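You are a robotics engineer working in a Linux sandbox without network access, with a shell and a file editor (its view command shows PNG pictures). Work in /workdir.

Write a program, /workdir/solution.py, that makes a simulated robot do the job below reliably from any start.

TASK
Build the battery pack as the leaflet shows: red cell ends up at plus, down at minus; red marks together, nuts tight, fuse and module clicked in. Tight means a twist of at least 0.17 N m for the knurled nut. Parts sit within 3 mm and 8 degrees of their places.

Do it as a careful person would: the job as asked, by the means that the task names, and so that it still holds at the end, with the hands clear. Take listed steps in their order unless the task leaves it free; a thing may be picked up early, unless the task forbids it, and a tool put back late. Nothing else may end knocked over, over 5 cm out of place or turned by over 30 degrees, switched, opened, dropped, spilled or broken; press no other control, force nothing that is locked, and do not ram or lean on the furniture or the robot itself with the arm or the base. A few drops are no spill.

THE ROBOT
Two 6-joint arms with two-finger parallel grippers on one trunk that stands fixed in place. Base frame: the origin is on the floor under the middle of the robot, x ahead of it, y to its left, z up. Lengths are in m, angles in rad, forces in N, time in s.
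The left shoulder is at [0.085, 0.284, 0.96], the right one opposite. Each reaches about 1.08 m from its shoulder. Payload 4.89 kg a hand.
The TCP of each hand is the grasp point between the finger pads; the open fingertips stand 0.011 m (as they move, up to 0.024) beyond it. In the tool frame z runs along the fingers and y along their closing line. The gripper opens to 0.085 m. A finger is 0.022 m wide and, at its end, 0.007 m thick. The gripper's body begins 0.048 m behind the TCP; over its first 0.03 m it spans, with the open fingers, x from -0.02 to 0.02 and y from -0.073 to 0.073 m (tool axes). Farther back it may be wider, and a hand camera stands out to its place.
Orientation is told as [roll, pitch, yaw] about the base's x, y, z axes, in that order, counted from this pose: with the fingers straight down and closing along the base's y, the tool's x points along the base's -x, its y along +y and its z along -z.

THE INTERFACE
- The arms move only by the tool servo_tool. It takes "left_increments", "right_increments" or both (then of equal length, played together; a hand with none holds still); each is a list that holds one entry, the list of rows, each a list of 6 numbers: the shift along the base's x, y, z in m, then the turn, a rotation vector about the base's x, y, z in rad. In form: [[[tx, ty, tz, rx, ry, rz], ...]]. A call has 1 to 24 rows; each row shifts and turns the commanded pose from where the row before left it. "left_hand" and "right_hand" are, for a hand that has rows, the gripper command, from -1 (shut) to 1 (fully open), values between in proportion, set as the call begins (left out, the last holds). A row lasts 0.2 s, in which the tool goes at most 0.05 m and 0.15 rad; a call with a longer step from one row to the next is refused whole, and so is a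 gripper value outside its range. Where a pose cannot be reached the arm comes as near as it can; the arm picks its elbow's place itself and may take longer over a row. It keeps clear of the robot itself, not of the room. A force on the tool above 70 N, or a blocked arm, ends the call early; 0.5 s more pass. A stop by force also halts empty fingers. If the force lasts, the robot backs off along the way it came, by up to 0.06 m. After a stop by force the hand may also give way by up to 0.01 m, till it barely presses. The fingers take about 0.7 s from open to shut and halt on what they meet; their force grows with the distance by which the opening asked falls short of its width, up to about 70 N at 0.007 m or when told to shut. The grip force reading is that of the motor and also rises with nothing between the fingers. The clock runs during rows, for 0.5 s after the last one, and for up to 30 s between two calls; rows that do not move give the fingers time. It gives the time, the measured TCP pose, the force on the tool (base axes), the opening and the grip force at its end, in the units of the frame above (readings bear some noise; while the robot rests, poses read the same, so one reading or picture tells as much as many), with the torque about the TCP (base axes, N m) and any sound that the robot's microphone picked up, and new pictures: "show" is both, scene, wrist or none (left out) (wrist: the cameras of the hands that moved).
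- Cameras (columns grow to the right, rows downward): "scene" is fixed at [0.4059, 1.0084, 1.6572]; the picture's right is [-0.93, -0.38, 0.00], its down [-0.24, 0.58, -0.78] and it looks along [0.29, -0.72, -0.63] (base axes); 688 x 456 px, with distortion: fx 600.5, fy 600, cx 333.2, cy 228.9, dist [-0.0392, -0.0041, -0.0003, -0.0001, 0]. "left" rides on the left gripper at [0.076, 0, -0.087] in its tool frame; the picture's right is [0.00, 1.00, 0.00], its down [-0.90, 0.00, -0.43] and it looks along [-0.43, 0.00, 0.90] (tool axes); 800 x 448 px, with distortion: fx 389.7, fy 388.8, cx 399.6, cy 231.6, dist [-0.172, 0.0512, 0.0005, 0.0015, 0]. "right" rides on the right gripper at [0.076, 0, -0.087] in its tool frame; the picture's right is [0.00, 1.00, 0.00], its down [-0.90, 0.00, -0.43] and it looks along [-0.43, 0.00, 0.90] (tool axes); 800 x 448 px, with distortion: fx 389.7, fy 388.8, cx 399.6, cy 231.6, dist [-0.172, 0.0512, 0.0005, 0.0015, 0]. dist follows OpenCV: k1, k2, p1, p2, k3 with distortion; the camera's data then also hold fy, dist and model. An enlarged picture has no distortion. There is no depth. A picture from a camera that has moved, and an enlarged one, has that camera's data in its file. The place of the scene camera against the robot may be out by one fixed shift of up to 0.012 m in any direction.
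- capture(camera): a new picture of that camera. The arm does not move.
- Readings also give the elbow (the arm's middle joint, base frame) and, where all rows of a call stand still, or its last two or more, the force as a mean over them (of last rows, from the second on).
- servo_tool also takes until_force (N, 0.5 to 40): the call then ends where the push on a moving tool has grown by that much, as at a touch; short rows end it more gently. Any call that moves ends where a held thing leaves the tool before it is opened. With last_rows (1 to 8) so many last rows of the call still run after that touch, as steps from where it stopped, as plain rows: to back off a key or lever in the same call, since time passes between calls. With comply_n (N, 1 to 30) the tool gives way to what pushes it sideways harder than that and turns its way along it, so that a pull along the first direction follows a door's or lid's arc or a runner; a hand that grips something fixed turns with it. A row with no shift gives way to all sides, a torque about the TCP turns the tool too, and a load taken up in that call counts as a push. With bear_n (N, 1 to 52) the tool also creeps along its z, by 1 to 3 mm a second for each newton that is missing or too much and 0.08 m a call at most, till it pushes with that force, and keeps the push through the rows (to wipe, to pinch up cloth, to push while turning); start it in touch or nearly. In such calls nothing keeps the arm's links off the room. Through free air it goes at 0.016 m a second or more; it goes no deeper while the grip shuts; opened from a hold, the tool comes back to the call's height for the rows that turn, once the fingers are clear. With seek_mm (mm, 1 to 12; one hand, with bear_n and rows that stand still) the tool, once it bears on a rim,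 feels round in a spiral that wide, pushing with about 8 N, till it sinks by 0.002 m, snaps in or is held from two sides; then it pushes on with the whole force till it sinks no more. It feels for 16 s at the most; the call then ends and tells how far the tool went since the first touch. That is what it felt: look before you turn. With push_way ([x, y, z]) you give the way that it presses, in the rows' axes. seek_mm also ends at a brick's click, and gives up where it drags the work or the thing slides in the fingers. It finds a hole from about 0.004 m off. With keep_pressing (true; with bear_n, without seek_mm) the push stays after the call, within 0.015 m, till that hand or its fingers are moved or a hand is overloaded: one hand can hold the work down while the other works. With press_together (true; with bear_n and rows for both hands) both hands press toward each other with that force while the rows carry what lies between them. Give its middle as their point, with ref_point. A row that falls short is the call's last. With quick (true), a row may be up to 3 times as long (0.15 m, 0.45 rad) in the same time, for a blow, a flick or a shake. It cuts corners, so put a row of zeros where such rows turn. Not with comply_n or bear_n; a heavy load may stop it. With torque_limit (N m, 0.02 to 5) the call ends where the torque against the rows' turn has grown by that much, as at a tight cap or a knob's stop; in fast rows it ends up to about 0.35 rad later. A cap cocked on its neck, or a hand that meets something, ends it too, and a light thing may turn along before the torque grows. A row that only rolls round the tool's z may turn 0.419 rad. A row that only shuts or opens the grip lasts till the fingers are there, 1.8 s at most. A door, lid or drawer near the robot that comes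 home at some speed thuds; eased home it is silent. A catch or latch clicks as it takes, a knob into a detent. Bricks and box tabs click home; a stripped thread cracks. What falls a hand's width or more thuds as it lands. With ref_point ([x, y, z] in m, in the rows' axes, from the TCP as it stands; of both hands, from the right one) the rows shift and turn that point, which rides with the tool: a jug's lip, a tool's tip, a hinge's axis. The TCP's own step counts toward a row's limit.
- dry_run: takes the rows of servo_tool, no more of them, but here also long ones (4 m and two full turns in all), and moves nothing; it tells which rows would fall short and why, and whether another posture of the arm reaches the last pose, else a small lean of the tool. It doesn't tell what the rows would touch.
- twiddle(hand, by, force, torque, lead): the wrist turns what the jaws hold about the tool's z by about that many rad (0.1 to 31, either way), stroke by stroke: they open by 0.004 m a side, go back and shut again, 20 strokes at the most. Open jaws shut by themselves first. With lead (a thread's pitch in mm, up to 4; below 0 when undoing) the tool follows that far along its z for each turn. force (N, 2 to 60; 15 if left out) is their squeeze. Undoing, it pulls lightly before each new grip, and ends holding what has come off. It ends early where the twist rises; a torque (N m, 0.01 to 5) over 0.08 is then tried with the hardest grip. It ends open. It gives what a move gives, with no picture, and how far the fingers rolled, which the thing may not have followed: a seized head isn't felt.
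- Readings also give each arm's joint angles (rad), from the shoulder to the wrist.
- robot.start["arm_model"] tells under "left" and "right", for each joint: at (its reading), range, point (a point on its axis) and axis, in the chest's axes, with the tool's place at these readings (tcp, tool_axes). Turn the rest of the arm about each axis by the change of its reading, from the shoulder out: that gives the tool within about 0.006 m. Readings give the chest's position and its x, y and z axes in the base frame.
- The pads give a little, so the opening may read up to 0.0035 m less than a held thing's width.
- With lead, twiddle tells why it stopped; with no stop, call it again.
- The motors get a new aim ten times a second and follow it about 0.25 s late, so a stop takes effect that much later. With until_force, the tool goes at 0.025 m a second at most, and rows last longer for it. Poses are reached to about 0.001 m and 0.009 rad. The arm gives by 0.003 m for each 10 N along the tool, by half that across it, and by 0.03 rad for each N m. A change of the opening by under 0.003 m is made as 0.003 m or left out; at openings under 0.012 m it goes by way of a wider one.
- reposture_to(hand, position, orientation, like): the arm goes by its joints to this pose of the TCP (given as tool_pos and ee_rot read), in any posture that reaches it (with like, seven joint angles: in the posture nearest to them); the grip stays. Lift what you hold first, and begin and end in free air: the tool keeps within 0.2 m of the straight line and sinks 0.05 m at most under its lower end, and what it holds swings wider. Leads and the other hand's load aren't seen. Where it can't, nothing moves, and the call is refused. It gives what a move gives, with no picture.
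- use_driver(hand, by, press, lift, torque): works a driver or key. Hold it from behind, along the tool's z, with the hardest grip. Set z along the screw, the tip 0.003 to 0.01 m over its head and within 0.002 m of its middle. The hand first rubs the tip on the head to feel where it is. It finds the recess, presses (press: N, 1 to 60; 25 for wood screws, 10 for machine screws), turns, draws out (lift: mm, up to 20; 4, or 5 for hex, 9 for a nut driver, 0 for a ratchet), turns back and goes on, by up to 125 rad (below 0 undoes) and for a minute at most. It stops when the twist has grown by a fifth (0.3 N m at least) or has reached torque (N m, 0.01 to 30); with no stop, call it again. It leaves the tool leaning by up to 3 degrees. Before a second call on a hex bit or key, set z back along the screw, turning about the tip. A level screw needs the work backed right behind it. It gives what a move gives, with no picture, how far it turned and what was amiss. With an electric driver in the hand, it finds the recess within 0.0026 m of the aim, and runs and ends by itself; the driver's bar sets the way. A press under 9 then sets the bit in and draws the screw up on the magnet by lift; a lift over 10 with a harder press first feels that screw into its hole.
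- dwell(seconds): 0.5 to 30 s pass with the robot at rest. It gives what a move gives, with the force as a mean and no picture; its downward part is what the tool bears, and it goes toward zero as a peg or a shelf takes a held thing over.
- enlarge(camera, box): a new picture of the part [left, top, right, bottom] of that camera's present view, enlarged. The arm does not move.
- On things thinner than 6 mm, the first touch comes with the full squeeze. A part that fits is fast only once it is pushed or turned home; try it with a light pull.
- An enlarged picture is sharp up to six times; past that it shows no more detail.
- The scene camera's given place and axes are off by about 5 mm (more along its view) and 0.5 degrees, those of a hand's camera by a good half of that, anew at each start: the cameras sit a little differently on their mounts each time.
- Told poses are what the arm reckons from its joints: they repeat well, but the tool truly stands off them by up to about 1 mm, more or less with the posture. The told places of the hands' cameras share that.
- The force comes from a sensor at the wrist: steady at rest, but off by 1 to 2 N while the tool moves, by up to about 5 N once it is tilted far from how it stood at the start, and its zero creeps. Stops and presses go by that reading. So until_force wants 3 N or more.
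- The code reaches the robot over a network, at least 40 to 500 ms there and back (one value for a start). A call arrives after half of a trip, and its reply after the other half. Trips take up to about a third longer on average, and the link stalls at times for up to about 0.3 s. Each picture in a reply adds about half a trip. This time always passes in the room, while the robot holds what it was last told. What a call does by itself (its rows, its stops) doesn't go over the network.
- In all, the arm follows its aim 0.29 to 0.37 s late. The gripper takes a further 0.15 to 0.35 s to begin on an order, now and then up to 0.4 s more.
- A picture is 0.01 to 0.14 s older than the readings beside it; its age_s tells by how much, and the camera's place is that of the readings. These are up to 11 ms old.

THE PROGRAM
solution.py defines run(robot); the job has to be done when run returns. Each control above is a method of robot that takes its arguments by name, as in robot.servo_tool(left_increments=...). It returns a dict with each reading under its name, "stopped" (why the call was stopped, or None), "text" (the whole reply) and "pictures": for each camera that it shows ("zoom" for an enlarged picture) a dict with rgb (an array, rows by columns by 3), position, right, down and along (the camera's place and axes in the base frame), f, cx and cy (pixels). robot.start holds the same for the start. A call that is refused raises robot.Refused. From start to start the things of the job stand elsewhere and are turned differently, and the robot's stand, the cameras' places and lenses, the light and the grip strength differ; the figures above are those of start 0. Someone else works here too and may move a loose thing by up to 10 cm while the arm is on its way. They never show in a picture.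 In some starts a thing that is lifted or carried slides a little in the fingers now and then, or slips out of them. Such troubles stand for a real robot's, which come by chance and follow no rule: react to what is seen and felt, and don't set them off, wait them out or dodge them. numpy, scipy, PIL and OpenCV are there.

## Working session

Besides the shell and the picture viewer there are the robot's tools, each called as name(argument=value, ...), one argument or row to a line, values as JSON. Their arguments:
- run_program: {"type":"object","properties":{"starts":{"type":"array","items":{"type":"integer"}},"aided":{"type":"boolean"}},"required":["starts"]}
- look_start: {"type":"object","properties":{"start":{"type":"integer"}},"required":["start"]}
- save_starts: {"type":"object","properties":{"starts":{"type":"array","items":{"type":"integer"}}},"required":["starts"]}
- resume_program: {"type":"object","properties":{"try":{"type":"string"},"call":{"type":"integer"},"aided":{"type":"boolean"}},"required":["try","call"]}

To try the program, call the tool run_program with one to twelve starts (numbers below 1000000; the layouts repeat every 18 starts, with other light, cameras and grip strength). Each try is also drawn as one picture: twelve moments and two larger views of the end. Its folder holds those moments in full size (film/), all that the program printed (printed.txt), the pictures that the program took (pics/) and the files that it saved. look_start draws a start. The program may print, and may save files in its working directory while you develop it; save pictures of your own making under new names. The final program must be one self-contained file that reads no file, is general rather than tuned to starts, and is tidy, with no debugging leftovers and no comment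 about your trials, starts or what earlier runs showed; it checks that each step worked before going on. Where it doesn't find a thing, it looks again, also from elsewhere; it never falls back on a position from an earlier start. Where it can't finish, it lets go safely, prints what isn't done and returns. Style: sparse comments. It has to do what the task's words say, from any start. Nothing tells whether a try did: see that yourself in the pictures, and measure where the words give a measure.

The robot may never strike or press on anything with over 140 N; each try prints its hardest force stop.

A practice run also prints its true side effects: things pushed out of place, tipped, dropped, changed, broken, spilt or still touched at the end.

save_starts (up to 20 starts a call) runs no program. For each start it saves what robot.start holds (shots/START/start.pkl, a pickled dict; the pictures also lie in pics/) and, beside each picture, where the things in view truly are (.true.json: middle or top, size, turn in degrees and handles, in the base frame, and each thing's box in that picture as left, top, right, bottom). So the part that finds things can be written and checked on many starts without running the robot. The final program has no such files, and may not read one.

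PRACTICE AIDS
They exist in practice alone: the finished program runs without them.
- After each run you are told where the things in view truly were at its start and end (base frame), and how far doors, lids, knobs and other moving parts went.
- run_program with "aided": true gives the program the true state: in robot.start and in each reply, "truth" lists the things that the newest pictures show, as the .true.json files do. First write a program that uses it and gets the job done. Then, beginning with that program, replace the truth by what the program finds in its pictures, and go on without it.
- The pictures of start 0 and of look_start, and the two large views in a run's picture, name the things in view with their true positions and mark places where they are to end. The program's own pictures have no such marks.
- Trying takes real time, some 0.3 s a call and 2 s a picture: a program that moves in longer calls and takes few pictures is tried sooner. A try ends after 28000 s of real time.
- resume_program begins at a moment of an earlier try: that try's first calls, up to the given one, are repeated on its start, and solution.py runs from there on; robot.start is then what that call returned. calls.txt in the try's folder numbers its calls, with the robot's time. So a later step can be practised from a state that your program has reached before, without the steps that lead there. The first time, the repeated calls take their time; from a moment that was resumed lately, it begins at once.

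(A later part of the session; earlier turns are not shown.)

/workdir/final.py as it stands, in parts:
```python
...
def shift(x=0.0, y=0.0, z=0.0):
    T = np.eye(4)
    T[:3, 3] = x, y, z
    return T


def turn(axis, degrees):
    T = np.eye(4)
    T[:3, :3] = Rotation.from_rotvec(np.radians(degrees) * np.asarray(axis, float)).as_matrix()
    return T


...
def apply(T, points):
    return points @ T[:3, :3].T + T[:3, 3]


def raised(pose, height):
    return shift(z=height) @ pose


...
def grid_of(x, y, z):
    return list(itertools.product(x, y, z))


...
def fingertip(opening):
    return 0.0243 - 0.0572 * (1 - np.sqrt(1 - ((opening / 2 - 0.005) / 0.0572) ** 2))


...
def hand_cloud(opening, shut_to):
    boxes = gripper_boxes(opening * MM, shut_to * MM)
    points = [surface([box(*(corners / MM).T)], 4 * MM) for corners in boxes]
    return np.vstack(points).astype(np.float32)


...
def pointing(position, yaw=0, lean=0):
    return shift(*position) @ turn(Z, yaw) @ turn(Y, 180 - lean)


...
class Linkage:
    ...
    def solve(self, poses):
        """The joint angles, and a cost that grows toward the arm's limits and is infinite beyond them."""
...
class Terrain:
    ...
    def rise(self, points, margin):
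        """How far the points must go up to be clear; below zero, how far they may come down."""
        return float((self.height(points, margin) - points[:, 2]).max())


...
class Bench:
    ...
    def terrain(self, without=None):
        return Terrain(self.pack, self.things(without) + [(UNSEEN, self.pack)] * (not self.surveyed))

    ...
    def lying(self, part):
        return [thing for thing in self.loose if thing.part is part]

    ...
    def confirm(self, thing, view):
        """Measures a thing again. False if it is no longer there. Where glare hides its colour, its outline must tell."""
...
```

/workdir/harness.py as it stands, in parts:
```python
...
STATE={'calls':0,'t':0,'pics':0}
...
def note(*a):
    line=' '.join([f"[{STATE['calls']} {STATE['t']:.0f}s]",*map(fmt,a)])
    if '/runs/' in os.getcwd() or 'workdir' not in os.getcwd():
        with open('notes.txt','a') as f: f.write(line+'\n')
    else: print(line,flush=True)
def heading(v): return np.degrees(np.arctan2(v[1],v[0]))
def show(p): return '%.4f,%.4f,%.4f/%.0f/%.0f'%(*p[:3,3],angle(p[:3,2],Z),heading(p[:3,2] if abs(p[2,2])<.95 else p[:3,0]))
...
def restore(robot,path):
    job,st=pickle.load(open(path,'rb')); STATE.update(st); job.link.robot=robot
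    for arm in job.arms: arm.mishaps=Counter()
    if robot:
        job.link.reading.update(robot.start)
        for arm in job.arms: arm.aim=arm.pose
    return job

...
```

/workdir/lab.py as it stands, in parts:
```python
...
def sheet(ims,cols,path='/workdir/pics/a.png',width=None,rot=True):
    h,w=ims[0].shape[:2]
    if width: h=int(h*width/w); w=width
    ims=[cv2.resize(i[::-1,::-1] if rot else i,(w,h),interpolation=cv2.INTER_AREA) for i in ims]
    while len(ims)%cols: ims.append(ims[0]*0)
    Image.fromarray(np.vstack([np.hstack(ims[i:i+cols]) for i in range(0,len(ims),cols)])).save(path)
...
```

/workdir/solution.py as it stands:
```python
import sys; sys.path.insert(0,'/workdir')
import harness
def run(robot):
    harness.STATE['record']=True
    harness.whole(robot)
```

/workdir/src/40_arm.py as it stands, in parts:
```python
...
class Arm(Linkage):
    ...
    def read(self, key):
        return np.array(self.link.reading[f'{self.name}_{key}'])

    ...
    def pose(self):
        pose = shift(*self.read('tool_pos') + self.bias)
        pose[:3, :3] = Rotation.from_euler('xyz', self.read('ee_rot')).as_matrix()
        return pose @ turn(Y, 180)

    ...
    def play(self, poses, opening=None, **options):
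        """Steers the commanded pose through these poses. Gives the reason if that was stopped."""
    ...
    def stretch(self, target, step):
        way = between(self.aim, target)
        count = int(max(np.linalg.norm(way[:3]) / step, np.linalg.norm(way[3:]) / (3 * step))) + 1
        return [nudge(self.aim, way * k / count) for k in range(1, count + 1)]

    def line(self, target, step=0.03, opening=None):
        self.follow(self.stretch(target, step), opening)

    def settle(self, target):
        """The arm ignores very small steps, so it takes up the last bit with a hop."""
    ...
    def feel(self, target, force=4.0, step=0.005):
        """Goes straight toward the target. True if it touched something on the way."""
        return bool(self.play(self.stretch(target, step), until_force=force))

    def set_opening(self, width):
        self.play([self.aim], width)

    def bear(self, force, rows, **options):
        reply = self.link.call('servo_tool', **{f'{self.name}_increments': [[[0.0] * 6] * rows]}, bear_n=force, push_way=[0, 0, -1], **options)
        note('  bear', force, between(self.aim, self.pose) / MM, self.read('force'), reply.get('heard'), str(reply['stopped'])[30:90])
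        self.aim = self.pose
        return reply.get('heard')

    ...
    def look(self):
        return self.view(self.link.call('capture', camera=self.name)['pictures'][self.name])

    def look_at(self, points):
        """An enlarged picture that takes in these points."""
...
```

```bash
cd /workdir && grep -A2 -E "eased" runs/*/notes.txt | grep -v 043_start122 | cut -c1-170 | head -60
```

```text
runs/024_start29/notes.txt:[458 1073s] released 20.00
runs/024_start29/notes.txt-[460 1075s] pack 0.98 [-0.6 -0.3  0.  -0.  -0.   0.5]
runs/024_start29/notes.txt-[460 1075s] seated 0.59 0.59 [ 0.   0.   0.2  1.1 -0.1  0. ]
--
runs/024_start29/notes.txt:[512 1215s] released 10.00
runs/024_start29/notes.txt-[514 1217s] pack 0.96 [-0.9 -0.5 -0.1  0.1  0.  -2.9]
runs/024_start29/notes.txt-[514 1217s] seated 0.60 0.60 [ 0.   0.1  0.2 -0.9 -0.3  0. ]
--
runs/024_start31/notes.txt:[460 1186s] released -10.00
runs/024_start31/notes.txt-[462 1188s] pack 0.98 [-0.1  0.3 -0.   0.  -0.   0.2]
runs/024_start31/notes.txt-[462 1188s] seated 0.68 0.68 [-0.  -0.   1.3  0.  -0.2 -0. ]
--
runs/024_start31/notes.txt:[517 1348s] released 0.00
runs/024_start31/notes.txt-[519 1350s] pack 0.97 [-1.3  0.7  0.1  0.1 -0.  -1.7]
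runs/024_start31/notes.txt-[519 1350s] seated 0.49 0.49 [ 0.1  0.   0.5 -0.1  0.3  0. ]
--
runs/024_start32/notes.txt:[489 1176s] released 0.00
runs/024_start32/notes.txt-[491 1177s] pack 0.93 [-0.2  1.3  0.1 -0.  -0.  -1.5]
runs/024_start32/notes.txt-[491 1177s] seated 0.48 0.48 [ 0.1 -0.   1.3  0.1  0.7 -0. ]
--
runs/024_start32/notes.txt:[552 1333s] released -30.00
runs/024_start32/notes.txt-[554 1335s] pack 0.94 [-0.6  1.2  0.   0.1  0.  -3.5]
runs/024_start32/notes.txt-[554 1335s] seated 0.52 0.52 [-0.  -0.1  0.9 -0.2 -0.4  0. ]
--
runs/024_start34/notes.txt:[488 1335s] released -10.00
runs/024_start34/notes.txt-[490 1337s] pack 0.97 [-0.8  0.4  0.   0.  -0.  -2.4]
runs/024_start34/notes.txt-[490 1337s] seated 0.62 0.62 [ 0.  -0.   0.2 -0.2 -0.3 -0. ]
--
runs/024_start34/notes.txt:[554 1523s] released 20.00
runs/024_start34/notes.txt-[556 1525s] pack 0.88 [-0.8  0.5  0.   0.1  0.  -3. ]
runs/024_start34/notes.txt-[556 1525s] seated 0.70 0.70 [ 0.  -0.  -0.  -0.3 -0.1 -0. ]
--
runs/026_start30/notes.txt:[565 1344s] released -10.00
runs/026_start30/notes.txt-[567 1346s] pack 0.98 [ 0.4  0.3 -0.1  0.1  0.  -2.3]
runs/026_start30/notes.txt-[567 1346s] seated 0.74 0.74 [ 0.  -0.   0.2  1.3 -0.2 -0. ]
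--
runs/026_start30/notes.txt:[680 1612s] released -10.00
runs/026_start30/notes.txt-[682 1613s] pack 0.80 [-0.6 -0.1  0.   0.1  0.  -2.1]
runs/026_start30/notes.txt-[682 1613s] seated 0.61 0.61 [ 0.  -0.   0.   0.2 -0.2 -0. ]
--
runs/027_start37/notes.txt:[430 910s] released 0.00
runs/027_start37/notes.txt-[432 912s] pack 0.98 [-0.2 -1.4  0.  -0.  -0.   1.6]
runs/027_start37/notes.txt-[432 912s] seated 0.66 0.66 [-0.   0.   1.3  0.2 -0.6  0. ]
--
runs/027_start37/notes.txt:[486 1042s] released -20.00
runs/027_start37/notes.txt-[488 1043s] pack 0.93 [-0.3 -1.5 -0.1  0.   0.  -0.1]
runs/027_start37/notes.txt-[488 1043s] seated 0.56 0.56 [ 0.   0.   1.1  0.2  0.3 -0. ]
--
runs/027_start38/notes.txt:[461 1005s] released -10.00
runs/027_start38/notes.txt-[463 1006s] pack 0.98 [-0.1  0.4 -0.2 -0.   0.   1.6]
runs/027_start38/notes.txt-[463 1006s] seated 0.36 0.36 [-0.  -0.  -0.8  0.7 -0.6  0. ]
--
runs/027_start38/notes.txt:[539 1190s] released 40.00
runs/027_start38/notes.txt-[541 1191s] pack 0.99 [-1.4  0.7  0.1  0.  -0.   0.2]
runs/027_start38/notes.txt-[541 1191s] seated 0.47 0.47 [ 0.  -0.   0.4  0.8 -0.6 -0. ]
--
runs/027_start48/notes.txt:[516 1209s] released -10.00
runs/027_start48/notes.txt-[518 1210s] pack 0.94 [-0.  -0.7 -0.   0.  -0.1 -2. ]
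runs/027_start48/notes.txt-[518 1210s] seated 0.47 0.47 [ 0.   0.1  0.  -0.9  0.2 -0. ]
--
```

```bash
cd /workdir && grep -E "\] (eased|touched)" -A3 runs/*/notes.txt | grep -v -E "043_start122|034_start45" | cut -c1-170 | tail -30; sed -n 1,200p harness.py | head -120
```

```text
--
--
--
--
--
--
--
--
--
--
--
--
runs/035_start45/notes.txt:[489 1062s] touched [-0.3  0.  -5.4  3.   0.   3.7] [-0.5 -0.1  1.2]
runs/035_start45/notes.txt:[490 1063s] eased [-0.2  0.4 -4.4  2.   0.   3.7] [-0.9  0.2  0.7]
runs/035_start45/notes.txt-[491 1065s] closed 69.60 49.6 [-2.   2.9  7.5]
runs/035_start45/notes.txt-[493 1067s]   regard 0.75 [-1.1  0.5 -0.1  1.2  2.  -1.2]
runs/035_start45/notes.txt-[497 1078s] handover 0.89 [ 2.   0.   0.5 -0.7 -1.  24. ]
--
runs/038_start45/notes.txt:[688 1455s] touched [ 0.5 -0.4 -5.6  2.8 -0.6 -3.1] [-1.1 -1.1  3.5]
runs/038_start45/notes.txt:[689 1456s] eased [ 0.5 -0.2 -5.8  3.9 -2.2 -3.1] [-0.9  0.4  1. ]
runs/038_start45/notes.txt-[690 1458s] closed 56.00 6.4 [-3.   2.  16.3]
runs/038_start45/notes.txt-[690 1458s] TROUBLE putting in the guard at x -40 the fingers missed the guard
runs/038_start45/notes.txt-[690 1458s] TROUBLE Gave up putting in the guard at x -40.
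--
--
--
--
--
--
--
"""dev only: loads src, gives note/show, checkpoints"""
import glob, pickle, copyreg, time, sys, os, traceback
import numpy as np
for f in sorted(glob.glob('/workdir/src/[0-9]*.py')): exec(compile(open(f).read(), f, 'exec'))
np.set_printoptions(precision=1,suppress=True,linewidth=250)
Piece.slack=.0005
STATE={'calls':0,'t':0,'pics':0}
def fmt(x):
    if isinstance(x,(float,np.floating)): return f'{x:.2f}'
    if isinstance(x,(list,tuple)): return '('+' '.join(map(fmt,x))+')'
    return str(x)
def note(*a):
    line=' '.join([f"[{STATE['calls']} {STATE['t']:.0f}s]",*map(fmt,a)])
    if '/runs/' in os.getcwd() or 'workdir' not in os.getcwd():
        with open('notes.txt','a') as f: f.write(line+'\n')
    else: print(line,flush=True)
def heading(v): return np.degrees(np.arctan2(v[1],v[0]))
def show(p): return '%.4f,%.4f,%.4f/%.0f/%.0f'%(*p[:3,3],angle(p[:3,2],Z),heading(p[:3,2] if abs(p[2,2])<.95 else p[:3,0]))
PARTS={p.name:p for p in KIT}
def part_named(n): return PARTS[n]
copyreg.pickle(Part,lambda p:(part_named,(p.name,)))
_call=Link.call
def call(self,control,**kw):
    r=_call(self,control,**kw); STATE['calls']+=1; STATE['t']=r.get('t',STATE['t'])
    extra={k:v for k,v in r.items() if 'sound' in k or 'hear' in k}
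    if extra and any(extra.values()): note('SOUND',extra)
    elif any(w in r.get('text','') for w in ('click','thud','crack','sound')): note('TEXT',odd_text(r))
    return r
Link.call=call
def checkpoint(job,label=''):
    robot,reading=job.link.robot,job.link.reading; job.link.robot=None; job.link.reading={k:v for k,v in reading.items() if k!='pictures'}
    pickle.dump((job,dict(STATE)),open(f"ck{STATE['calls']}.pkl",'wb')); job.link.robot,job.link.reading=robot,reading
    note('CHECKPOINT',label)
def restore(robot,path):
    job,st=pickle.load(open(path,'rb')); STATE.update(st); job.link.robot=robot
    for arm in job.arms: arm.mishaps=Counter()
    if robot:
        job.link.reading.update(robot.start)
        for arm in job.arms: arm.aim=arm.pose
    return job

def _view_state(v): return {k:x for k,x in v.__dict__.items() if k not in('smooth','maps')}
def _view_set(v,d): v.__dict__.update(d); v.smooth=cv2.GaussianBlur(v.rgb.astype(np.float32),(0,0),0.8); v.maps={}
View.__getstate__=_view_state; View.__setstate__=_view_set
_fit=fit
def fit(pieces,guess,views,spread,*a,**k):
    r=_fit(pieces,guess,views,spread,*a,**k)
    caller=sys._getframe(1)
    if caller.f_code.co_name=='track': caller=sys._getframe(2)
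    if caller.f_code.co_name=='edge_on': caller=sys._getframe(3)
    if caller.f_code.co_name=='<genexpr>' and sys._getframe(2).f_code.co_name=='between_pads': caller=sys._getframe(3)
    if STATE.get('record') and '/src/3' not in caller.f_code.co_filename:
        os.makedirs('fits',exist_ok=True); name=next((p.name for p in [*KIT,HOLDER] if p.pieces is pieces),'other')
        n=len(glob.glob(f"fits/{STATE['calls']:04d}_*"))
        pickle.dump((name,pieces,guess,views,spread,a,k,r),open(f"fits/{STATE['calls']:04d}_{n}_{caller.f_code.co_name}_{name}.pkl",'wb'))
    return r
REAL={}
_call2=Link.call
def call2(self,control,**kw):
    t=time.time(); t0=STATE['t']; r=_call2(self,control,**kw); e=REAL.setdefault(control,[0,0,0]); e[0]+=1; e[1]+=time.time()-t; e[2]+=STATE['t']-t0; return r
Link.call=call2
def timing(): note('REAL',{k:[round(x) for x in v] for k,v in REAL.items()},'cpu',round(time.process_time()))

def odd_text(reply): return ' | '.join(l for l in reply['text'].splitlines() if l and not l.startswith(('left_','right_','chest','t:','stopped')))[:500]
_regard=Job.regard
def regard(self,arm,view,others=(),**k):
    try: _regard(self,arm,view,others,**k)
    finally:
        if STATE.get('zoom') and arm.held.part not in (CELL,PLATE):
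            pose=arm.pose@arm.grasp; v=arm.look_at(apply(pose,arm.held.part.cloud)); os.makedirs('fits',exist_ok=True)
            pickle.dump((arm.held.part.name,arm.held.part.pieces,pose,[v],(1.5,.5,1.5,1,2,1),(1.5*MM,arm.pose[:3,:3]),{},(pose,0)),open(f"fits/{STATE['calls']:04d}_z_{arm.held.part.name}.pkl",'wb'))
Job.regard=regard

def whole(robot):
    achieve,prepare=Job.achieve,Job.prepare
    def a(job,seat): achieve(job,seat); checkpoint(job,seat.label)
    def p(job): prepare(job); checkpoint(job,'prepared')
    Job.achieve,Job.prepare=a,p
    try: run(robot)
    finally: timing()
_persist=persist
def persist(label,attempts,step):
    def s(again):
        try: return step(again)
        except Trouble as e: note('TROUBLE',label,e); raise
    return _persist(label,attempts,s)

def inject(plan,seed):
    """drops parts on purpose on their way to the seat. plan: {seat index: (low, high) share of the way}"""
    rng=np.random.default_rng(seed); align=Job.align
    def a(job,grab,seat):
        k=len(job.built)
        if k in plan:
            low,high=plan.pop(k); arm=grab.arm; home=job.pack@seat.pose@grab.twin@inverse(arm.grasp); travel=Arm.travel
            def t(self,poses):
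                if self is not arm or poses is None: return travel(self,poses)
                Arm.travel=travel
                d=np.array([np.linalg.norm((p@arm.grasp-job.pack)[:2,3]) for p in poses]); want=rng.uniform(low,high)
                n=max(int(np.argmin(np.abs(d-want))),0); self.follow(poses[:n+1]); note('INJECTED drop',seat.label,show(inverse(job.pack)@self.pose@self.grasp))
                self.set_opening(self.hold.width+10); self.set_opening(max(self.hold.width-8,0)); raise Trouble('injected')
            Arm.travel=t
        return align(job,grab,seat)
    Job.align=a

_follow=Arm.follow
def follow(self,poses,opening=None):
    try: _follow(self,poses,opening)
    except Trouble as e:
        note('FOLLOW',len(poses),between(self.pose,poses[-1])/MM,self.joints*100,self.solve(poses[-1])[0]*100,self.read('force'),odd_text(self.link.reading)); raise
Arm.follow=follow

def lay(plan):
    """lays guards down on purpose. plan: {seat index: (x, y, yaw)} in the pack frame"""
    align=Job.align
    def a(job,grab,seat):
        k=len(job.built)
        if k in plan:
            x,y,yaw=plan.pop(k); arm=grab.arm; held=arm.pose@arm.grasp
            goal=shift(*job.pack[:3,3]+(x,y,.012))@turn(Z,yaw)@turn(Y,20)@shift(*-held[:3,3])@held; tool=goal@inverse(arm.grasp)
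            job.go(arm,raised(tool,.06)); arm.feel(tool); arm.set_opening(85); arm.line(raised(arm.pose,.06)); arm.held=None
```

```bash
cd /workdir
cat > exp1.py <<'E'
import sys; sys.path.insert(0,'/workdir')
from harness import *
def setup(robot):
    job=restore(robot,'/workdir/runs/043_start122/ck324.pkl'); STATE['record']=False
    g=job.lying(GUARD)
    g[0].pose=shift(1.0389,-.0164,.7515)@turn(Z,135)@turn(Y,90)
    g[1].pose=shift(.8437,-.2522,.7515)@turn(Z,-1)@turn(Y,90)
    return job,g
def snap(arm,name,pts=None):
    pts=apply(arm.pose,np.array(grid_of((-.015,.015),(-.048,.048),(0,.02)))) if pts is None else pts
    v=arm.look_at(pts); cv2.imwrite(name+'.png',v.rgb[::-1,::-1,::-1])
def state(arm,label):
    note(label,'z',round(arm.pose[2,3]*1000,1),'aim',round(arm.aim[2,3]*1000,1),'open',arm.opening,'tip',round((arm.pose[2,3]+arm.pose[2,2]*fingertip(arm.opening*MM))*1000,1),'grip',arm.read('grasp_force'),arm.read('force'),arm.read('torque')*100)
def run(robot):
    job,g=setup(robot); arm=job.arms[1]; thing=g[1]
    tool=pointing(thing.pose[:3,3]+(0,0,.07),0+90)
    if not np.isfinite(arm.solve(tool)[1]): tool=pointing(thing.pose[:3,3]+(0,0,.07),-90)
    tool=shift(0,-.025,0)@tool
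    job.go(arm,tool); job.confirm(thing,arm.look()); note(show(thing.pose))
    yaw=heading(thing.pose[:3,2])
    tool=shift(*thing.pose[:2,3]+(0,-.025),tool[2,3])@turn(Z,(yaw+90)%180-90)@shift(*-tool[:3,3])@tool
    arm.line(tool,.01,76); state(arm,'above')
    low=tool.copy(); low[2,3]=.75+fingertip(.076)
    arm.line(raised(low,.008)); arm.feel(raised(low,-.005),4,.002); state(arm,'touch')
    arm.play([arm.aim]*3); state(arm,'rest'); snap(arm,'e0')
    for k,w in enumerate((73,70,67,64,61)):
        arm.play([arm.aim]*3,w); state(arm,f'to {w}'); snap(arm,f'e{k+1}')
    arm.line(raised(arm.pose,.02)); state(arm,'lifted'); snap(arm,'e6')
E
cp exp1.py solution.py; python3 -c "import exp1"
```

```text
(no output)
```

resume_program(
  try="043_start122",
  call=405,
)

```text
start 122: the program crashed; ended at 911 s after 18 calls; force stops 0; side effects: none; picture: runs/044_start122/film.png
truly, at the start (base frame, m): battery cell middle [0.71, 0.392, 0.785], turned -85.0 degrees; battery cell middle [0.75, 0.335, 0.785], turned -90.0 degrees; battery cell middle [0.75, 0.28, 0.785], turned -65.0 degrees; battery cell middle [0.715, 0.174, 0.785], turned 4.0 degrees; battery cell middle [0.784, 0.415, 0.785], turned -2.0 degrees; battery cell middle [0.791, 0.371, 0.785], turned -35.0 degrees; battery cell middle [0.787, 0.292, 0.785], turned 88.0 degrees; battery cell middle [0.84, 0.18, 0.785], turned 20.0 degrees; nylon sleeve middle [0.921, 0.356, 0.763], turned 74.0 degrees; side guard middle [0.961, -0.095, 0.788], turned -90.0 degrees; nylon sleeve middle [0.828, 0.42, 0.763], turned 60.0 degrees; side guard middle [0.961, -0.225, 0.788], turned -90.0 degrees; cell spacer middle [0.885, -0.16, 0.768], turned -90.0 degrees; contact plate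 middle [0.771, -0.139, 0.768], turned -98.0 degrees; knurled nut middle [0.807, 0.253, 0.756], turned -153.0 degrees; knurled nut middle [0.752, 0.17, 0.756], turned -9.0 degrees
truly, at the end (base frame, m): battery cell middle [0.902, 0.031, 0.789], turned -109.0 degrees; battery cell middle [0.858, 0.031, 0.789], turned -120.0 degrees; battery cell middle [0.859, 0.057, 0.789], turned -154.0 degrees; battery cell middle [0.902, 0.057, 0.789], turned -72.0 degrees; battery cell middle [0.858, 0.083, 0.789], turned 138.0 degrees; battery cell middle [0.902, 0.109, 0.789], turned -125.0 degrees; battery cell middle [0.902, 0.083, 0.789], turned 3.0 degrees; battery cell middle [0.858, 0.109, 0.789], turned -39.0 degrees; nylon sleeve middle [0.88, 0.001, 0.791], turned -14.0 degrees; side guard middle [1.038, -0.016, 0.751], turned -135.0 degrees; side guard middle [0.845, -0.25, 0.751], turned -92.0 degrees; cell spacer middle [0.88, 0.07, 0.814], turned -90.0 degrees; contact plate middle [0.771, -0.139, 0.768], turned -98.0 degrees; knurled nut middle [0.807, 0.253, 0.756], turned -153.0 degrees; knurled nut middle [0.752, 0.17, 0.756], turned -9.0 degrees; blade fuse middle [0.706, 0.314, 0.755], turned 101.0 degrees
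Traceback (most recent call last):
  File "solution.py", line 28, in run
    arm.line(raised(arm.pose,.02)); state(arm,'lifted'); snap(arm,'e6')
    ~~~~~~~~^^^^^^^^^^^^^^^^^^^^^^
  File "/workdir/src/40_arm.py", line 80, in line
    self.follow(self.stretch(target, step), opening)
    ~~~~~~~~~~~^^^^^^^^^^^^^^^^^^^^^^^^^^^^^^^^^^^^^
  File "/workdir/harness.py", line 107, in follow
    try: _follow(self,poses,opening)
         ~~~~~~~^^^^^^^^^^^^^^^^^^^^
  File "/workdir/src/40_arm.py", line 69, in follow
    raise Trouble(f'the {self.name} arm was stopped: {stopped}')
harness.Trouble: the right arm was stopped: stopped in row 2 (right hand): the held thing left the tool; the commanded pose is now the measured one
```

```bash
cd /workdir; cut -c1-220 runs/044_start122/notes.txt; python3 - <<'E'
from lab import *
sheet([cv2.imread(f'runs/044_start122/e{k}.png')[...,::-1] for k in range(6)],2,rot=False,width=800)
E
```

```text
[326 895s] confirm guard 0.84 [  0.4   0.7  -0.1  -6.9  -3.3 -23.8]
[326 895s] 0.8441,-0.2515,0.7514/90/-2
[327 896s] above z 822.00 aim 821.60 open 76.00 tip 808.20 grip 0.0 [-0.1 -0.8  1.1] [10.  0.  3.]
[329 900s] touch z 764.40 aim 764.40 open 76.00 tip 750.60 grip 0.6 [-0.7 -1.   2. ] [12. -8.  4.]
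[330 901s] rest z 764.40 aim 764.40 open 76.00 tip 750.60 grip 0.0 [-0.6 -0.8  1.7] [10. -7.  4.]
[332 903s] to 73 z 765.40 aim 764.70 open 73.30 tip 750.60 grip 0.5 [-0.6 -1.1  3.3] [ 12. -12.   2.]
[334 904s] to 70 z 766.40 aim 766.40 open 70.30 tip 750.70 grip 1.3 [-1.5 -1.1  5. ] [10. -4.  2.]
[336 906s] to 67 z 768.80 aim 768.80 open 66.50 tip 751.90 grip 6.1 [-3.1 -1.9 10.3] [24. -6.  1.]
[338 908s] to 64 z 769.80 aim 769.10 open 64.20 tip 752.30 grip 5.6 [-2.8 -1.9 13. ] [23. 16.  3.]
[340 910s] to 61 z 771.40 aim 771.40 open 60.40 tip 752.90 grip 6.0 [-3.9 -2.  15.3] [22. 19.  1.]
[342 911s] FOLLOW 1 [-0.1  1.2  7.5  0.1  2.   0. ] [   1.4   93.2  113.6  207.2  156.9 -151.8] [   1.5   92.5  113.   205.6  156.9 -151.7] [-0.6 -1.2  0.8] right joints allow a turn about the tool's z of: [4.538, -1.396
```

View /workdir/pics/a.png

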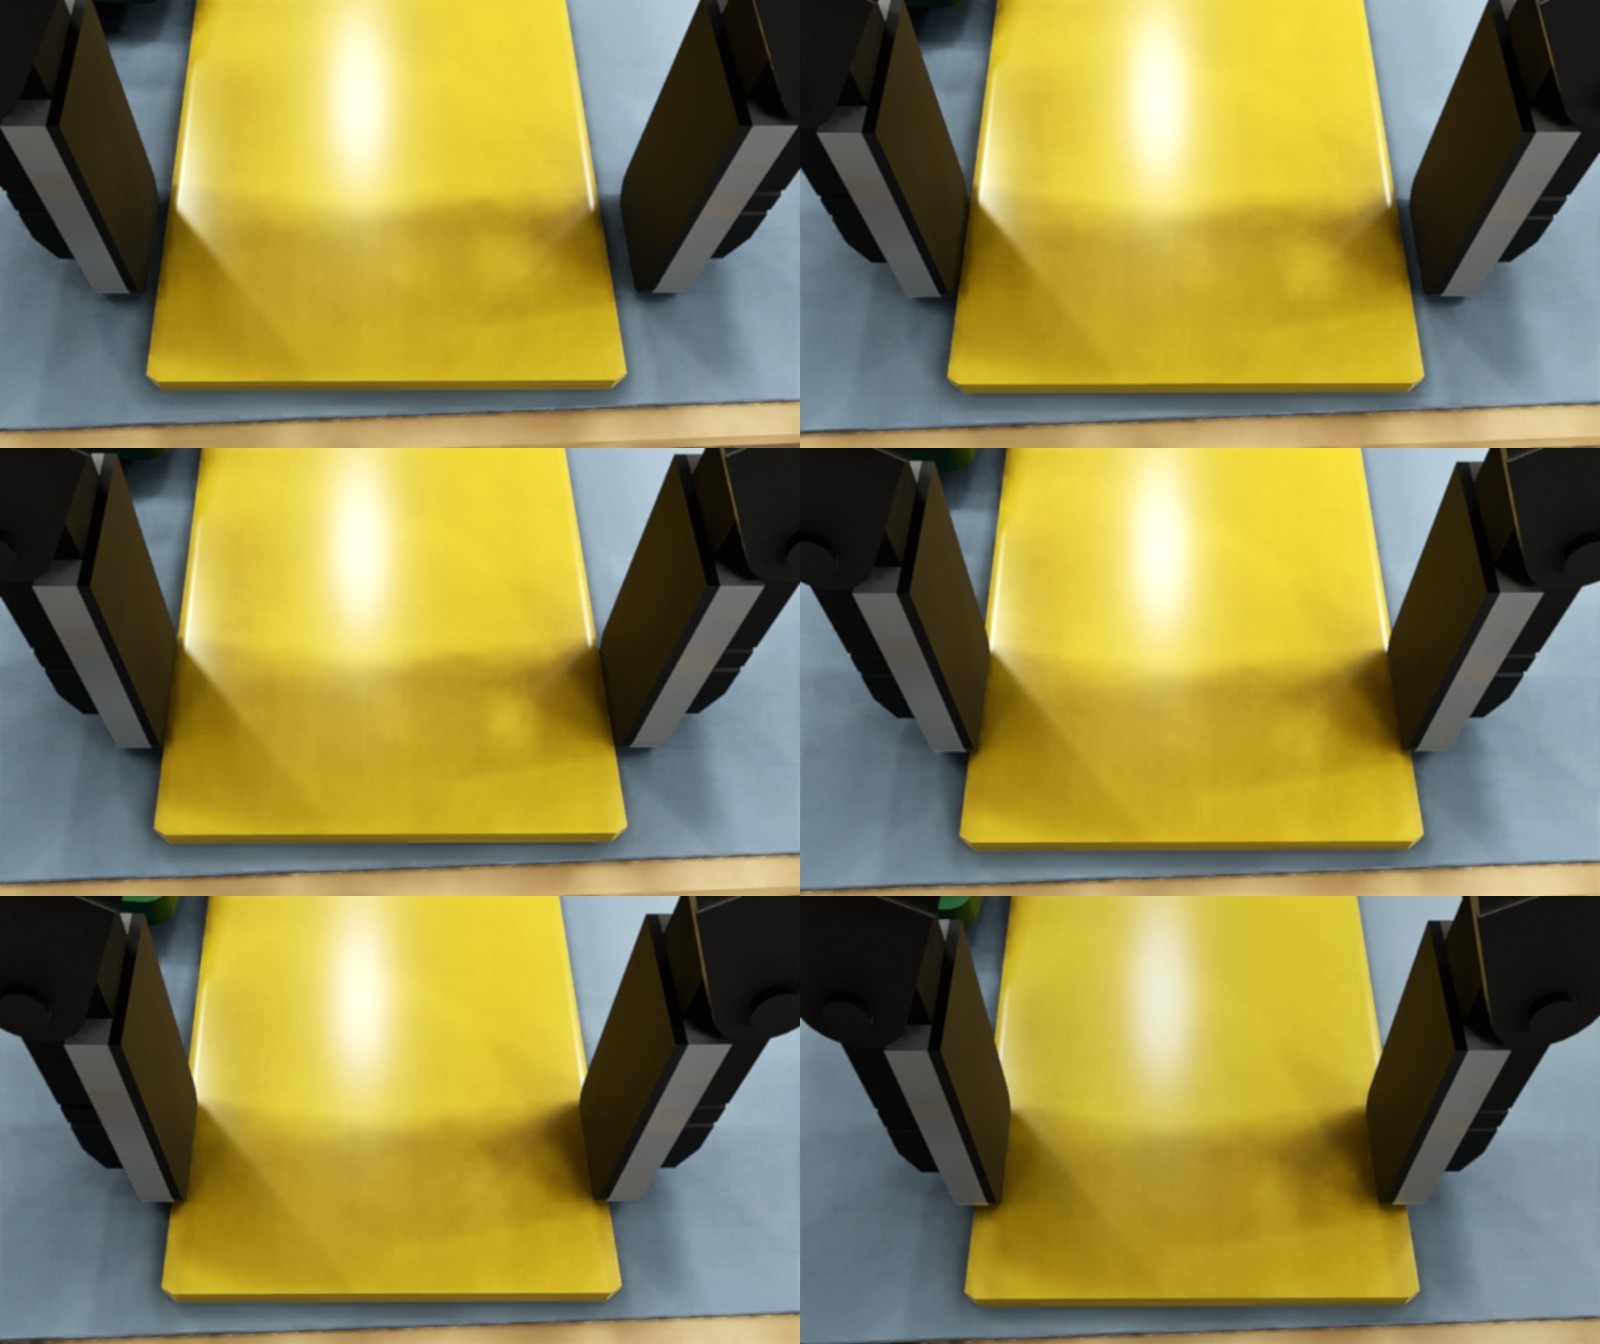

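```bash
cd /workdir && cat > exp2.py <<'E'
from exp1 import *
def trial(job,arm,thing,lean,press,dy,name,squeeze=62):
    """hand comes along the guard's length, leaning by lean (camera up when negative)"""
    c=thing.pose[:3,3]; yaw=heading(thing.pose[:3,2]); yaw=(yaw+90)%180-90
    def tool_at(z,w):
        T=pointing((c[0],c[1],z),yaw+YAW,lean); T=shift(*turn(Z,yaw)[:3,1]*dy)@T
        return T@shift(x=-11*MM*np.sign(lean))@shift(z=-fingertip(w*MM))
    job.go(arm,raised(tool_at(.75,74),.05)); job.confirm(thing,arm.look())
    c=thing.pose[:3,3]; yaw=heading(thing.pose[:3,2]); yaw=(yaw+90)%180-90
    low=tool_at(.75,74); note(name,lean,press,show(thing.pose),'lowest',apply(low,hand_cloud(74,74))[:,2].min()*1000)
    arm.line(raised(low,.05),.01,75); arm.settle(raised(low,.05))
    arm.line(raised(low,.008)); arm.feel(raised(low,-.005),4,.002); state(arm,'touch')
    if press: arm.line(raised(arm.pose,-press*.0004)) if press<20 else arm.bear(press,2); state(arm,'pressed')
    arm.play([arm.aim]*3,squeeze); state(arm,'closed'); snap(arm,name+'a')
    stopped=arm.play(arm.stretch(raised(arm.pose,.03),.005)); arm.play([arm.aim]*3); state(arm,f'lifted {stopped}'); snap(arm,name+'b')
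    held=arm.opening>66
    if held: arm.feel(raised(arm.pose,-.029),4,.005)
    arm.set_opening(80); arm.line(raised(arm.pose,.04))
YAW=-90
def run(robot):
    job,g=setup(robot); arm=job.arms[1]; thing=g[1]; job.loose.remove(thing)
    global YAW
    YAW=90
    for k,(lean,press,dy) in enumerate(((30,0,-.02),(-30,0,-.02),(-45,0,-.01),(-58,0,-.0),(0,30,-.025))):
        YAW=90 if lean>=0 else -90
        try: trial(job,arm,thing,lean,press,dy,f't{k}')
        except Trouble as e: note('TROUBLE',e)
E
python3 - <<'E'
from exp1 import *
job,g=setup(None); arm=job.arms[1]
for yaw,lean in ((90,30),(-90,-30),(-90,-45),(-90,-58),(90,0),(-90,30),(90,-30),(90,-58)):
    T=pointing((.844,-.26,.75),yaw,lean)@shift(x=-11*MM*np.sign(lean))@shift(z=-fingertip(.074))
    print(yaw,lean,arm.solve(T)[1],apply(T,hand_cloud(74,74))[:,2].min(),T[:3,2],(T@arm.mount)[:3,3]*1000, job.terrain(g[1]).rise(apply(T,hand_cloud(76,70)),TIGHT))
E
```

```text
90 30 0.15487436774872915 0.7500003383610842 [ 0.   0.5 -0.9] [ 843.9 -366.3  805.4] 0.0012153510802693779
-90 -30 0.1379445655471903 0.7500003383610842 [-0.   0.5 -0.9] [ 844.1 -235.7  880.8] 0.0012153510802693779
-90 -45 0.13264447530538423 0.7500002762884816 [-0.   0.7 -0.7] [ 844.1 -270.4  882.6] 0.0010103224281525769
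-90 -58 0.12998832206887212 0.7500002070748025 [-0.   0.8 -0.5] [ 844.1 -300.   876.9] 0.00078172419135214
90 0 0.15138266513277077 0.7500003906713133 [ 0.  0. -1.] [ 843.9 -335.4  851.1] 0.0013886583222741944
-90 30 0.19428037970048453 0.7500003383610842 [ 0.  -0.5 -0.9] [ 844.1 -153.7  805.4] 0.0012153510802693779
90 -30 0.16803786065442017 0.7500003383610842 [-0.  -0.5 -0.9] [ 843.9 -284.3  880.8] 0.0012153510802693779
90 -58 4.236009331749589 0.7500002070748025 [-0.  -0.8 -0.5] [ 843.9 -220.   876.9] 0.007405950656000249
```

```bash
cd /workdir && printf "import sys; sys.path.insert(0,'/workdir')\nfrom exp2 import *\n" > solution.py
```

```text
(no output)
```

resume_program(
  try="043_start122",
  call=405,
)

```text
start 122: the program ran to its end; ended at 982 s after 60 calls; force stops 0; side effects: none; picture: runs/045_start122/film.png
truly, at the start (base frame, m): battery cell middle [0.71, 0.392, 0.785], turned -85.0 degrees; battery cell middle [0.75, 0.335, 0.785], turned -90.0 degrees; battery cell middle [0.75, 0.28, 0.785], turned -65.0 degrees; battery cell middle [0.715, 0.174, 0.785], turned 4.0 degrees; battery cell middle [0.784, 0.415, 0.785], turned -2.0 degrees; battery cell middle [0.791, 0.371, 0.785], turned -35.0 degrees; battery cell middle [0.787, 0.292, 0.785], turned 88.0 degrees; battery cell middle [0.84, 0.18, 0.785], turned 20.0 degrees; nylon sleeve middle [0.921, 0.356, 0.763], turned 74.0 degrees; side guard middle [0.961, -0.095, 0.788], turned -90.0 degrees; nylon sleeve middle [0.828, 0.42, 0.763], turned 60.0 degrees; side guard middle [0.961, -0.225, 0.788], turned -90.0 degrees; cell spacer middle [0.885, -0.16, 0.768], turned -90.0 degrees; contact plate middle [0.771, -0.139, 0.768], turned -98.0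 degrees; knurled nut middle [0.807, 0.253, 0.756], turned -153.0 degrees; knurled nut middle [0.752, 0.17, 0.756], turned -9.0 degrees
truly, at the end (base frame, m): battery cell middle [0.902, 0.031, 0.789], turned -109.0 degrees; battery cell middle [0.858, 0.031, 0.789], turned -120.0 degrees; battery cell middle [0.859, 0.057, 0.789], turned -154.0 degrees; battery cell middle [0.902, 0.057, 0.789], turned -72.0 degrees; battery cell middle [0.858, 0.083, 0.789], turned 138.0 degrees; battery cell middle [0.902, 0.109, 0.789], turned -125.0 degrees; battery cell middle [0.902, 0.083, 0.789], turned 3.0 degrees; battery cell middle [0.858, 0.109, 0.789], turned -39.0 degrees; side guard middle [1.038, -0.016, 0.751], turned -135.0 degrees; side guard middle [0.847, -0.247, 0.751], turned -90.0 degrees; cell spacer middle [0.88, 0.07, 0.814], turned -90.0 degrees; contact plate middle [0.771, -0.139, 0.768], turned -98.0 degrees; knurled nut middle [0.807, 0.253, 0.756], turned -153.0 degrees; knurled nut middle [0.752, 0.17, 0.756], turned -9.0 degrees; blade fuse middle [0.706, 0.314, 0.755], turned 101.0 degrees; balance module middle [0.711, -0.002, 0.756], turned -117.0 degrees
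```

```bash
cd /workdir && cut -c1-200 runs/045_start122/notes.txt
```

```text
[326 895s] confirm guard 0.80 [  0.5  -0.2   0.1  -1.7   2.6 -13.8]
[326 895s] t0 30 0 0.8442,-0.2524,0.7516/90/-2 lowest 750.00
[330 901s] touch z 768.40 aim 768.40 open 75.20 tip 756.20 grip 0.1 [ 0.3 -1.2  2.1] [4. 3. 6.]
[331 904s] closed z 770.20 aim 770.20 open 69.50 tip 756.30 grip 41.8 [ 2.4 -3.2  5. ] [12. 14. 12.]
[334 907s] lifted None z 798.70 aim 798.00 open 69.50 tip 784.80 grip 41.3 [ 0.6 -1.5  0.2] [15.  7.  8.]
[340 918s] confirm guard 0.66 [  0.5   1.3  -0.    3.6  -0.8 -22.1]
[340 918s] t1 -30 0 0.8447,-0.2510,0.7516/90/-3 lowest 750.00
[346 927s] touch z 768.30 aim 768.30 open 75.20 tip 756.10 grip 0.3 [ 0.1 -1.4  2.6] [ 7. -6.  6.]
[347 929s] closed z 770.20 aim 770.20 open 69.50 tip 756.40 grip 42.9 [ 1.6 -3.2  6. ] [ 8. 12. 14.]
[350 933s] lifted None z 798.20 aim 798.10 open 69.50 tip 784.40 grip 42.5 [ 0.1 -1.9  0.5] [17.  3.  4.]
[356 940s] confirm guard 0.74 [ 0.3  1.3 -0.  11.4  2.  26.4]
[356 940s] t2 -45 0 0.8450,-0.2498,0.7516/90/-2 lowest 750.00
[359 945s] touch z 768.40 aim 768.40 open 75.20 tip 758.40 grip 0.2 [ 0.6 -1.5  3.2] [-5.  0. 11.]
[360 948s] closed z 769.80 aim 769.80 open 69.50 tip 758.50 grip 42.8 [ 1.  -1.3  6.3] [ 1. 26. 22.]
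[363 952s] lifted None z 798.20 aim 798.20 open 69.50 tip 786.90 grip 42.3 [ 1.1 -2.2  0.7] [13. 12. 15.]
[367 956s] TROUBLE there is no free way for the right arm
[370 963s] confirm guard 0.85 [  1.1   1.8  -0.2 -16.2   0.3  12. ]
[370 963s] t4 0 30 0.8461,-0.2480,0.7514/90/-1 lowest 750.00
[376 972s] touch z 764.80 aim 764.80 open 75.20 tip 750.70 grip 0.5 [ 0.2 -0.9  1.8] [14.  4.  3.]
[377 974s]   bear 30 [ 0.7  0.1 -0.6  0.   2.   0. ] [-2.5  0.2 22.3] None 
[377 974s] pressed z 764.20 aim 764.20 open 76.40 tip 750.50 grip 8.9 [-2.5  0.2 22.3] [-1. 43.  3.]
[378 976s] closed z 769.60 aim 769.60 open 63.80 tip 752.00 grip 18.8 [-4.7 -0.3 32.3] [13. 34.  8.]
[381 979s] lifted stopped in row 7 (right hand): the held thing left the tool; the commanded pose is now the measured one z 779.90 aim 779.70 open 61.60 tip 761.70 grip 0.0 [ 0.3 -0.5 -0.7] [7. 6. 1.]
```

```bash
cd /workdir && python3 - <<'E'
from lab import *
sheet([cv2.imread(f'runs/045_start122/t{k}{c}.png')[...,::-1] for k in range(3) for c in 'ab'],2,rot=False,width=600)
E
sed -n 1,377p src/35_find.py | grep -n -A32 -E "^def (in_fingers|edge_on|between_pads)"
```

```text
300:def in_fingers(part, tool, grasp, view, others=(), cant=1.5):
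301-    """The pose of a held part, which may have slid, swung or canted between the pads, and the quality of that fit."""
302-    axes, spread = tool[:3, :3], (1.5, 0.6, 1.5, 1.5, 2, 1)
303-    tries = [track(part.pieces, tool @ turn(X, a) @ grasp, [view], (0.8, *spread[1:]), axes, others) for a in np.arange(-cant, cant + 1, 1.5)]
304-    steady, quality = max(tries, key=lambda entry: entry[1] - 4.5 / cant * np.linalg.norm(between(tool @ grasp, entry[0])[3:]))
305-    offsets = np.array(grid_of(np.arange(-10, 10.1, 0.4), (-0.4, 0, 0.4), [0])) * MM @ axes.T
306-    guesses = [scan(part.pieces, tool @ shift(z=slid * MM) @ turn(Y, tilt) @ inverse(tool) @ steady, [view], offsets, others)
307-               for slid in np.arange(-3, 10, 1.5) for tilt in (-25, -18, -12, -8, -4.5, -2, 0, 2, 4.5, 8, 12, 18, 25)]
308-    fits = [fit(part.pieces, guess, [view], spread, 1.5 * MM, axes, others) for _, guess in sorted(guesses, key=lambda entry: -entry[0])[:8]]
309-    slid = max(fits, key=lambda entry: entry[1] - 8 * distance(entry[0], steady))
310-    return slid if slid[1] > quality + 0.12 else (steady, quality)
311-
312-
313:def edge_on(tool, grasp, view):
314-    """Like in_fingers for a guard held by its faces. Its own hand's camera cannot tell a slide in its plane."""
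315-    normal = Y * np.sign(grasp[1, 0])
316-    square = frame(grasp[:3, 3] * (1, 0, 1), normal, np.cross(normal, grasp[:3, 1]))
317-    return track(GUARD.pieces[:1], tool @ square, [view], (0, 1.2, 0, 0.5, 0, 0.5), tool[:3, :3])
318-
319-
320:def between_pads(pieces, guess, axes, view, others):
321-    """The pose of a held part that may have slid or swung in the plane of the pads, and the quality of that fit."""
322-    offsets = np.array(grid_of(np.arange(-14, 14.1, 0.7), [0], np.arange(-14, 14.1, 0.7))) * MM @ axes.T
323-    guesses = [scan(pieces, nudge(guess, np.r_[0, 0, 0, swing * axes[:, 1]]), [view], offsets, others) for swing in np.radians(np.arange(-15, 15.1, 1.5))]
324-    starts = [guess] + [pose for _, pose in sorted(guesses, key=lambda entry: -entry[0])[:3]]
325-    return max((fit(pieces, start, [view], (3, 0.2, 3, 0.2, 3, 0.2), 2 * MM, axes, others) for start in starts), key=lambda entry: entry[1])
326-
327-
328-def calibrate(views, pack, opening):
329-    """The camera's offset from its told place, from pictures of the holder and the fingers: (offset, holder pose, quality)."""
330-    prior = np.r_[np.full(3, 3 * MM), np.full(3, 0.006), np.full(3, 0.02), 0.0002, 0.0002, 0.05, np.tile([0.0005] * 3 + [0.002] * 3, len(views))]
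331-    strips, tools = finger_strips(opening), [view.blockers[0][1] for view in views]
332-    views, bare = ([copy.copy(view) for view in views] for _ in range(2))
333-    for view in bare:
334-        view.blockers = []
335-
336-    def unpack(s):
337-        steps = (s * prior).reshape(-1, 6)
338-        pose = nudge(pack, steps[1])
339-        return nudge(np.eye(4), steps[0]), pose, [nudge(pose, step) for step in steps[2:]]
340-
341-    state = np.zeros(len(prior))
342-    holders = [fit(HOLDER.pieces, pack, [view], (6, 6, 4, 0.5, 0.5, 3), 8 * MM)[0] for view in views]
343-    for reach in (1.5 * MM, 1.0 * MM, 0.8 * MM):
344-        found = [match(HOLDER.pieces, pose, view, reach) for pose, view in zip(holders, views)]
345-        for tool, view in zip(tools, bare) if state.any() else ():
346-            found.append(match(strips, fit(strips, tool, [view], (2, 2, 2, 0.5, 0.5, 0.5), 2.5 * MM)[0], view, 0.8 * MM))
347-
348-        def errors(s):
349-            offset, _, poses = unpack(s)
350-            return np.concatenate([misses(pose, view, f, view.told @ offset) for pose, view, f in zip(poses + tools, views * 2, found)])
351-
352-        state = improved(errors, np.concatenate([f[3] for f in found]), state, np.geomspace(12 * MM, 0.4 * MM, 10), 0.3 * MM)
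```

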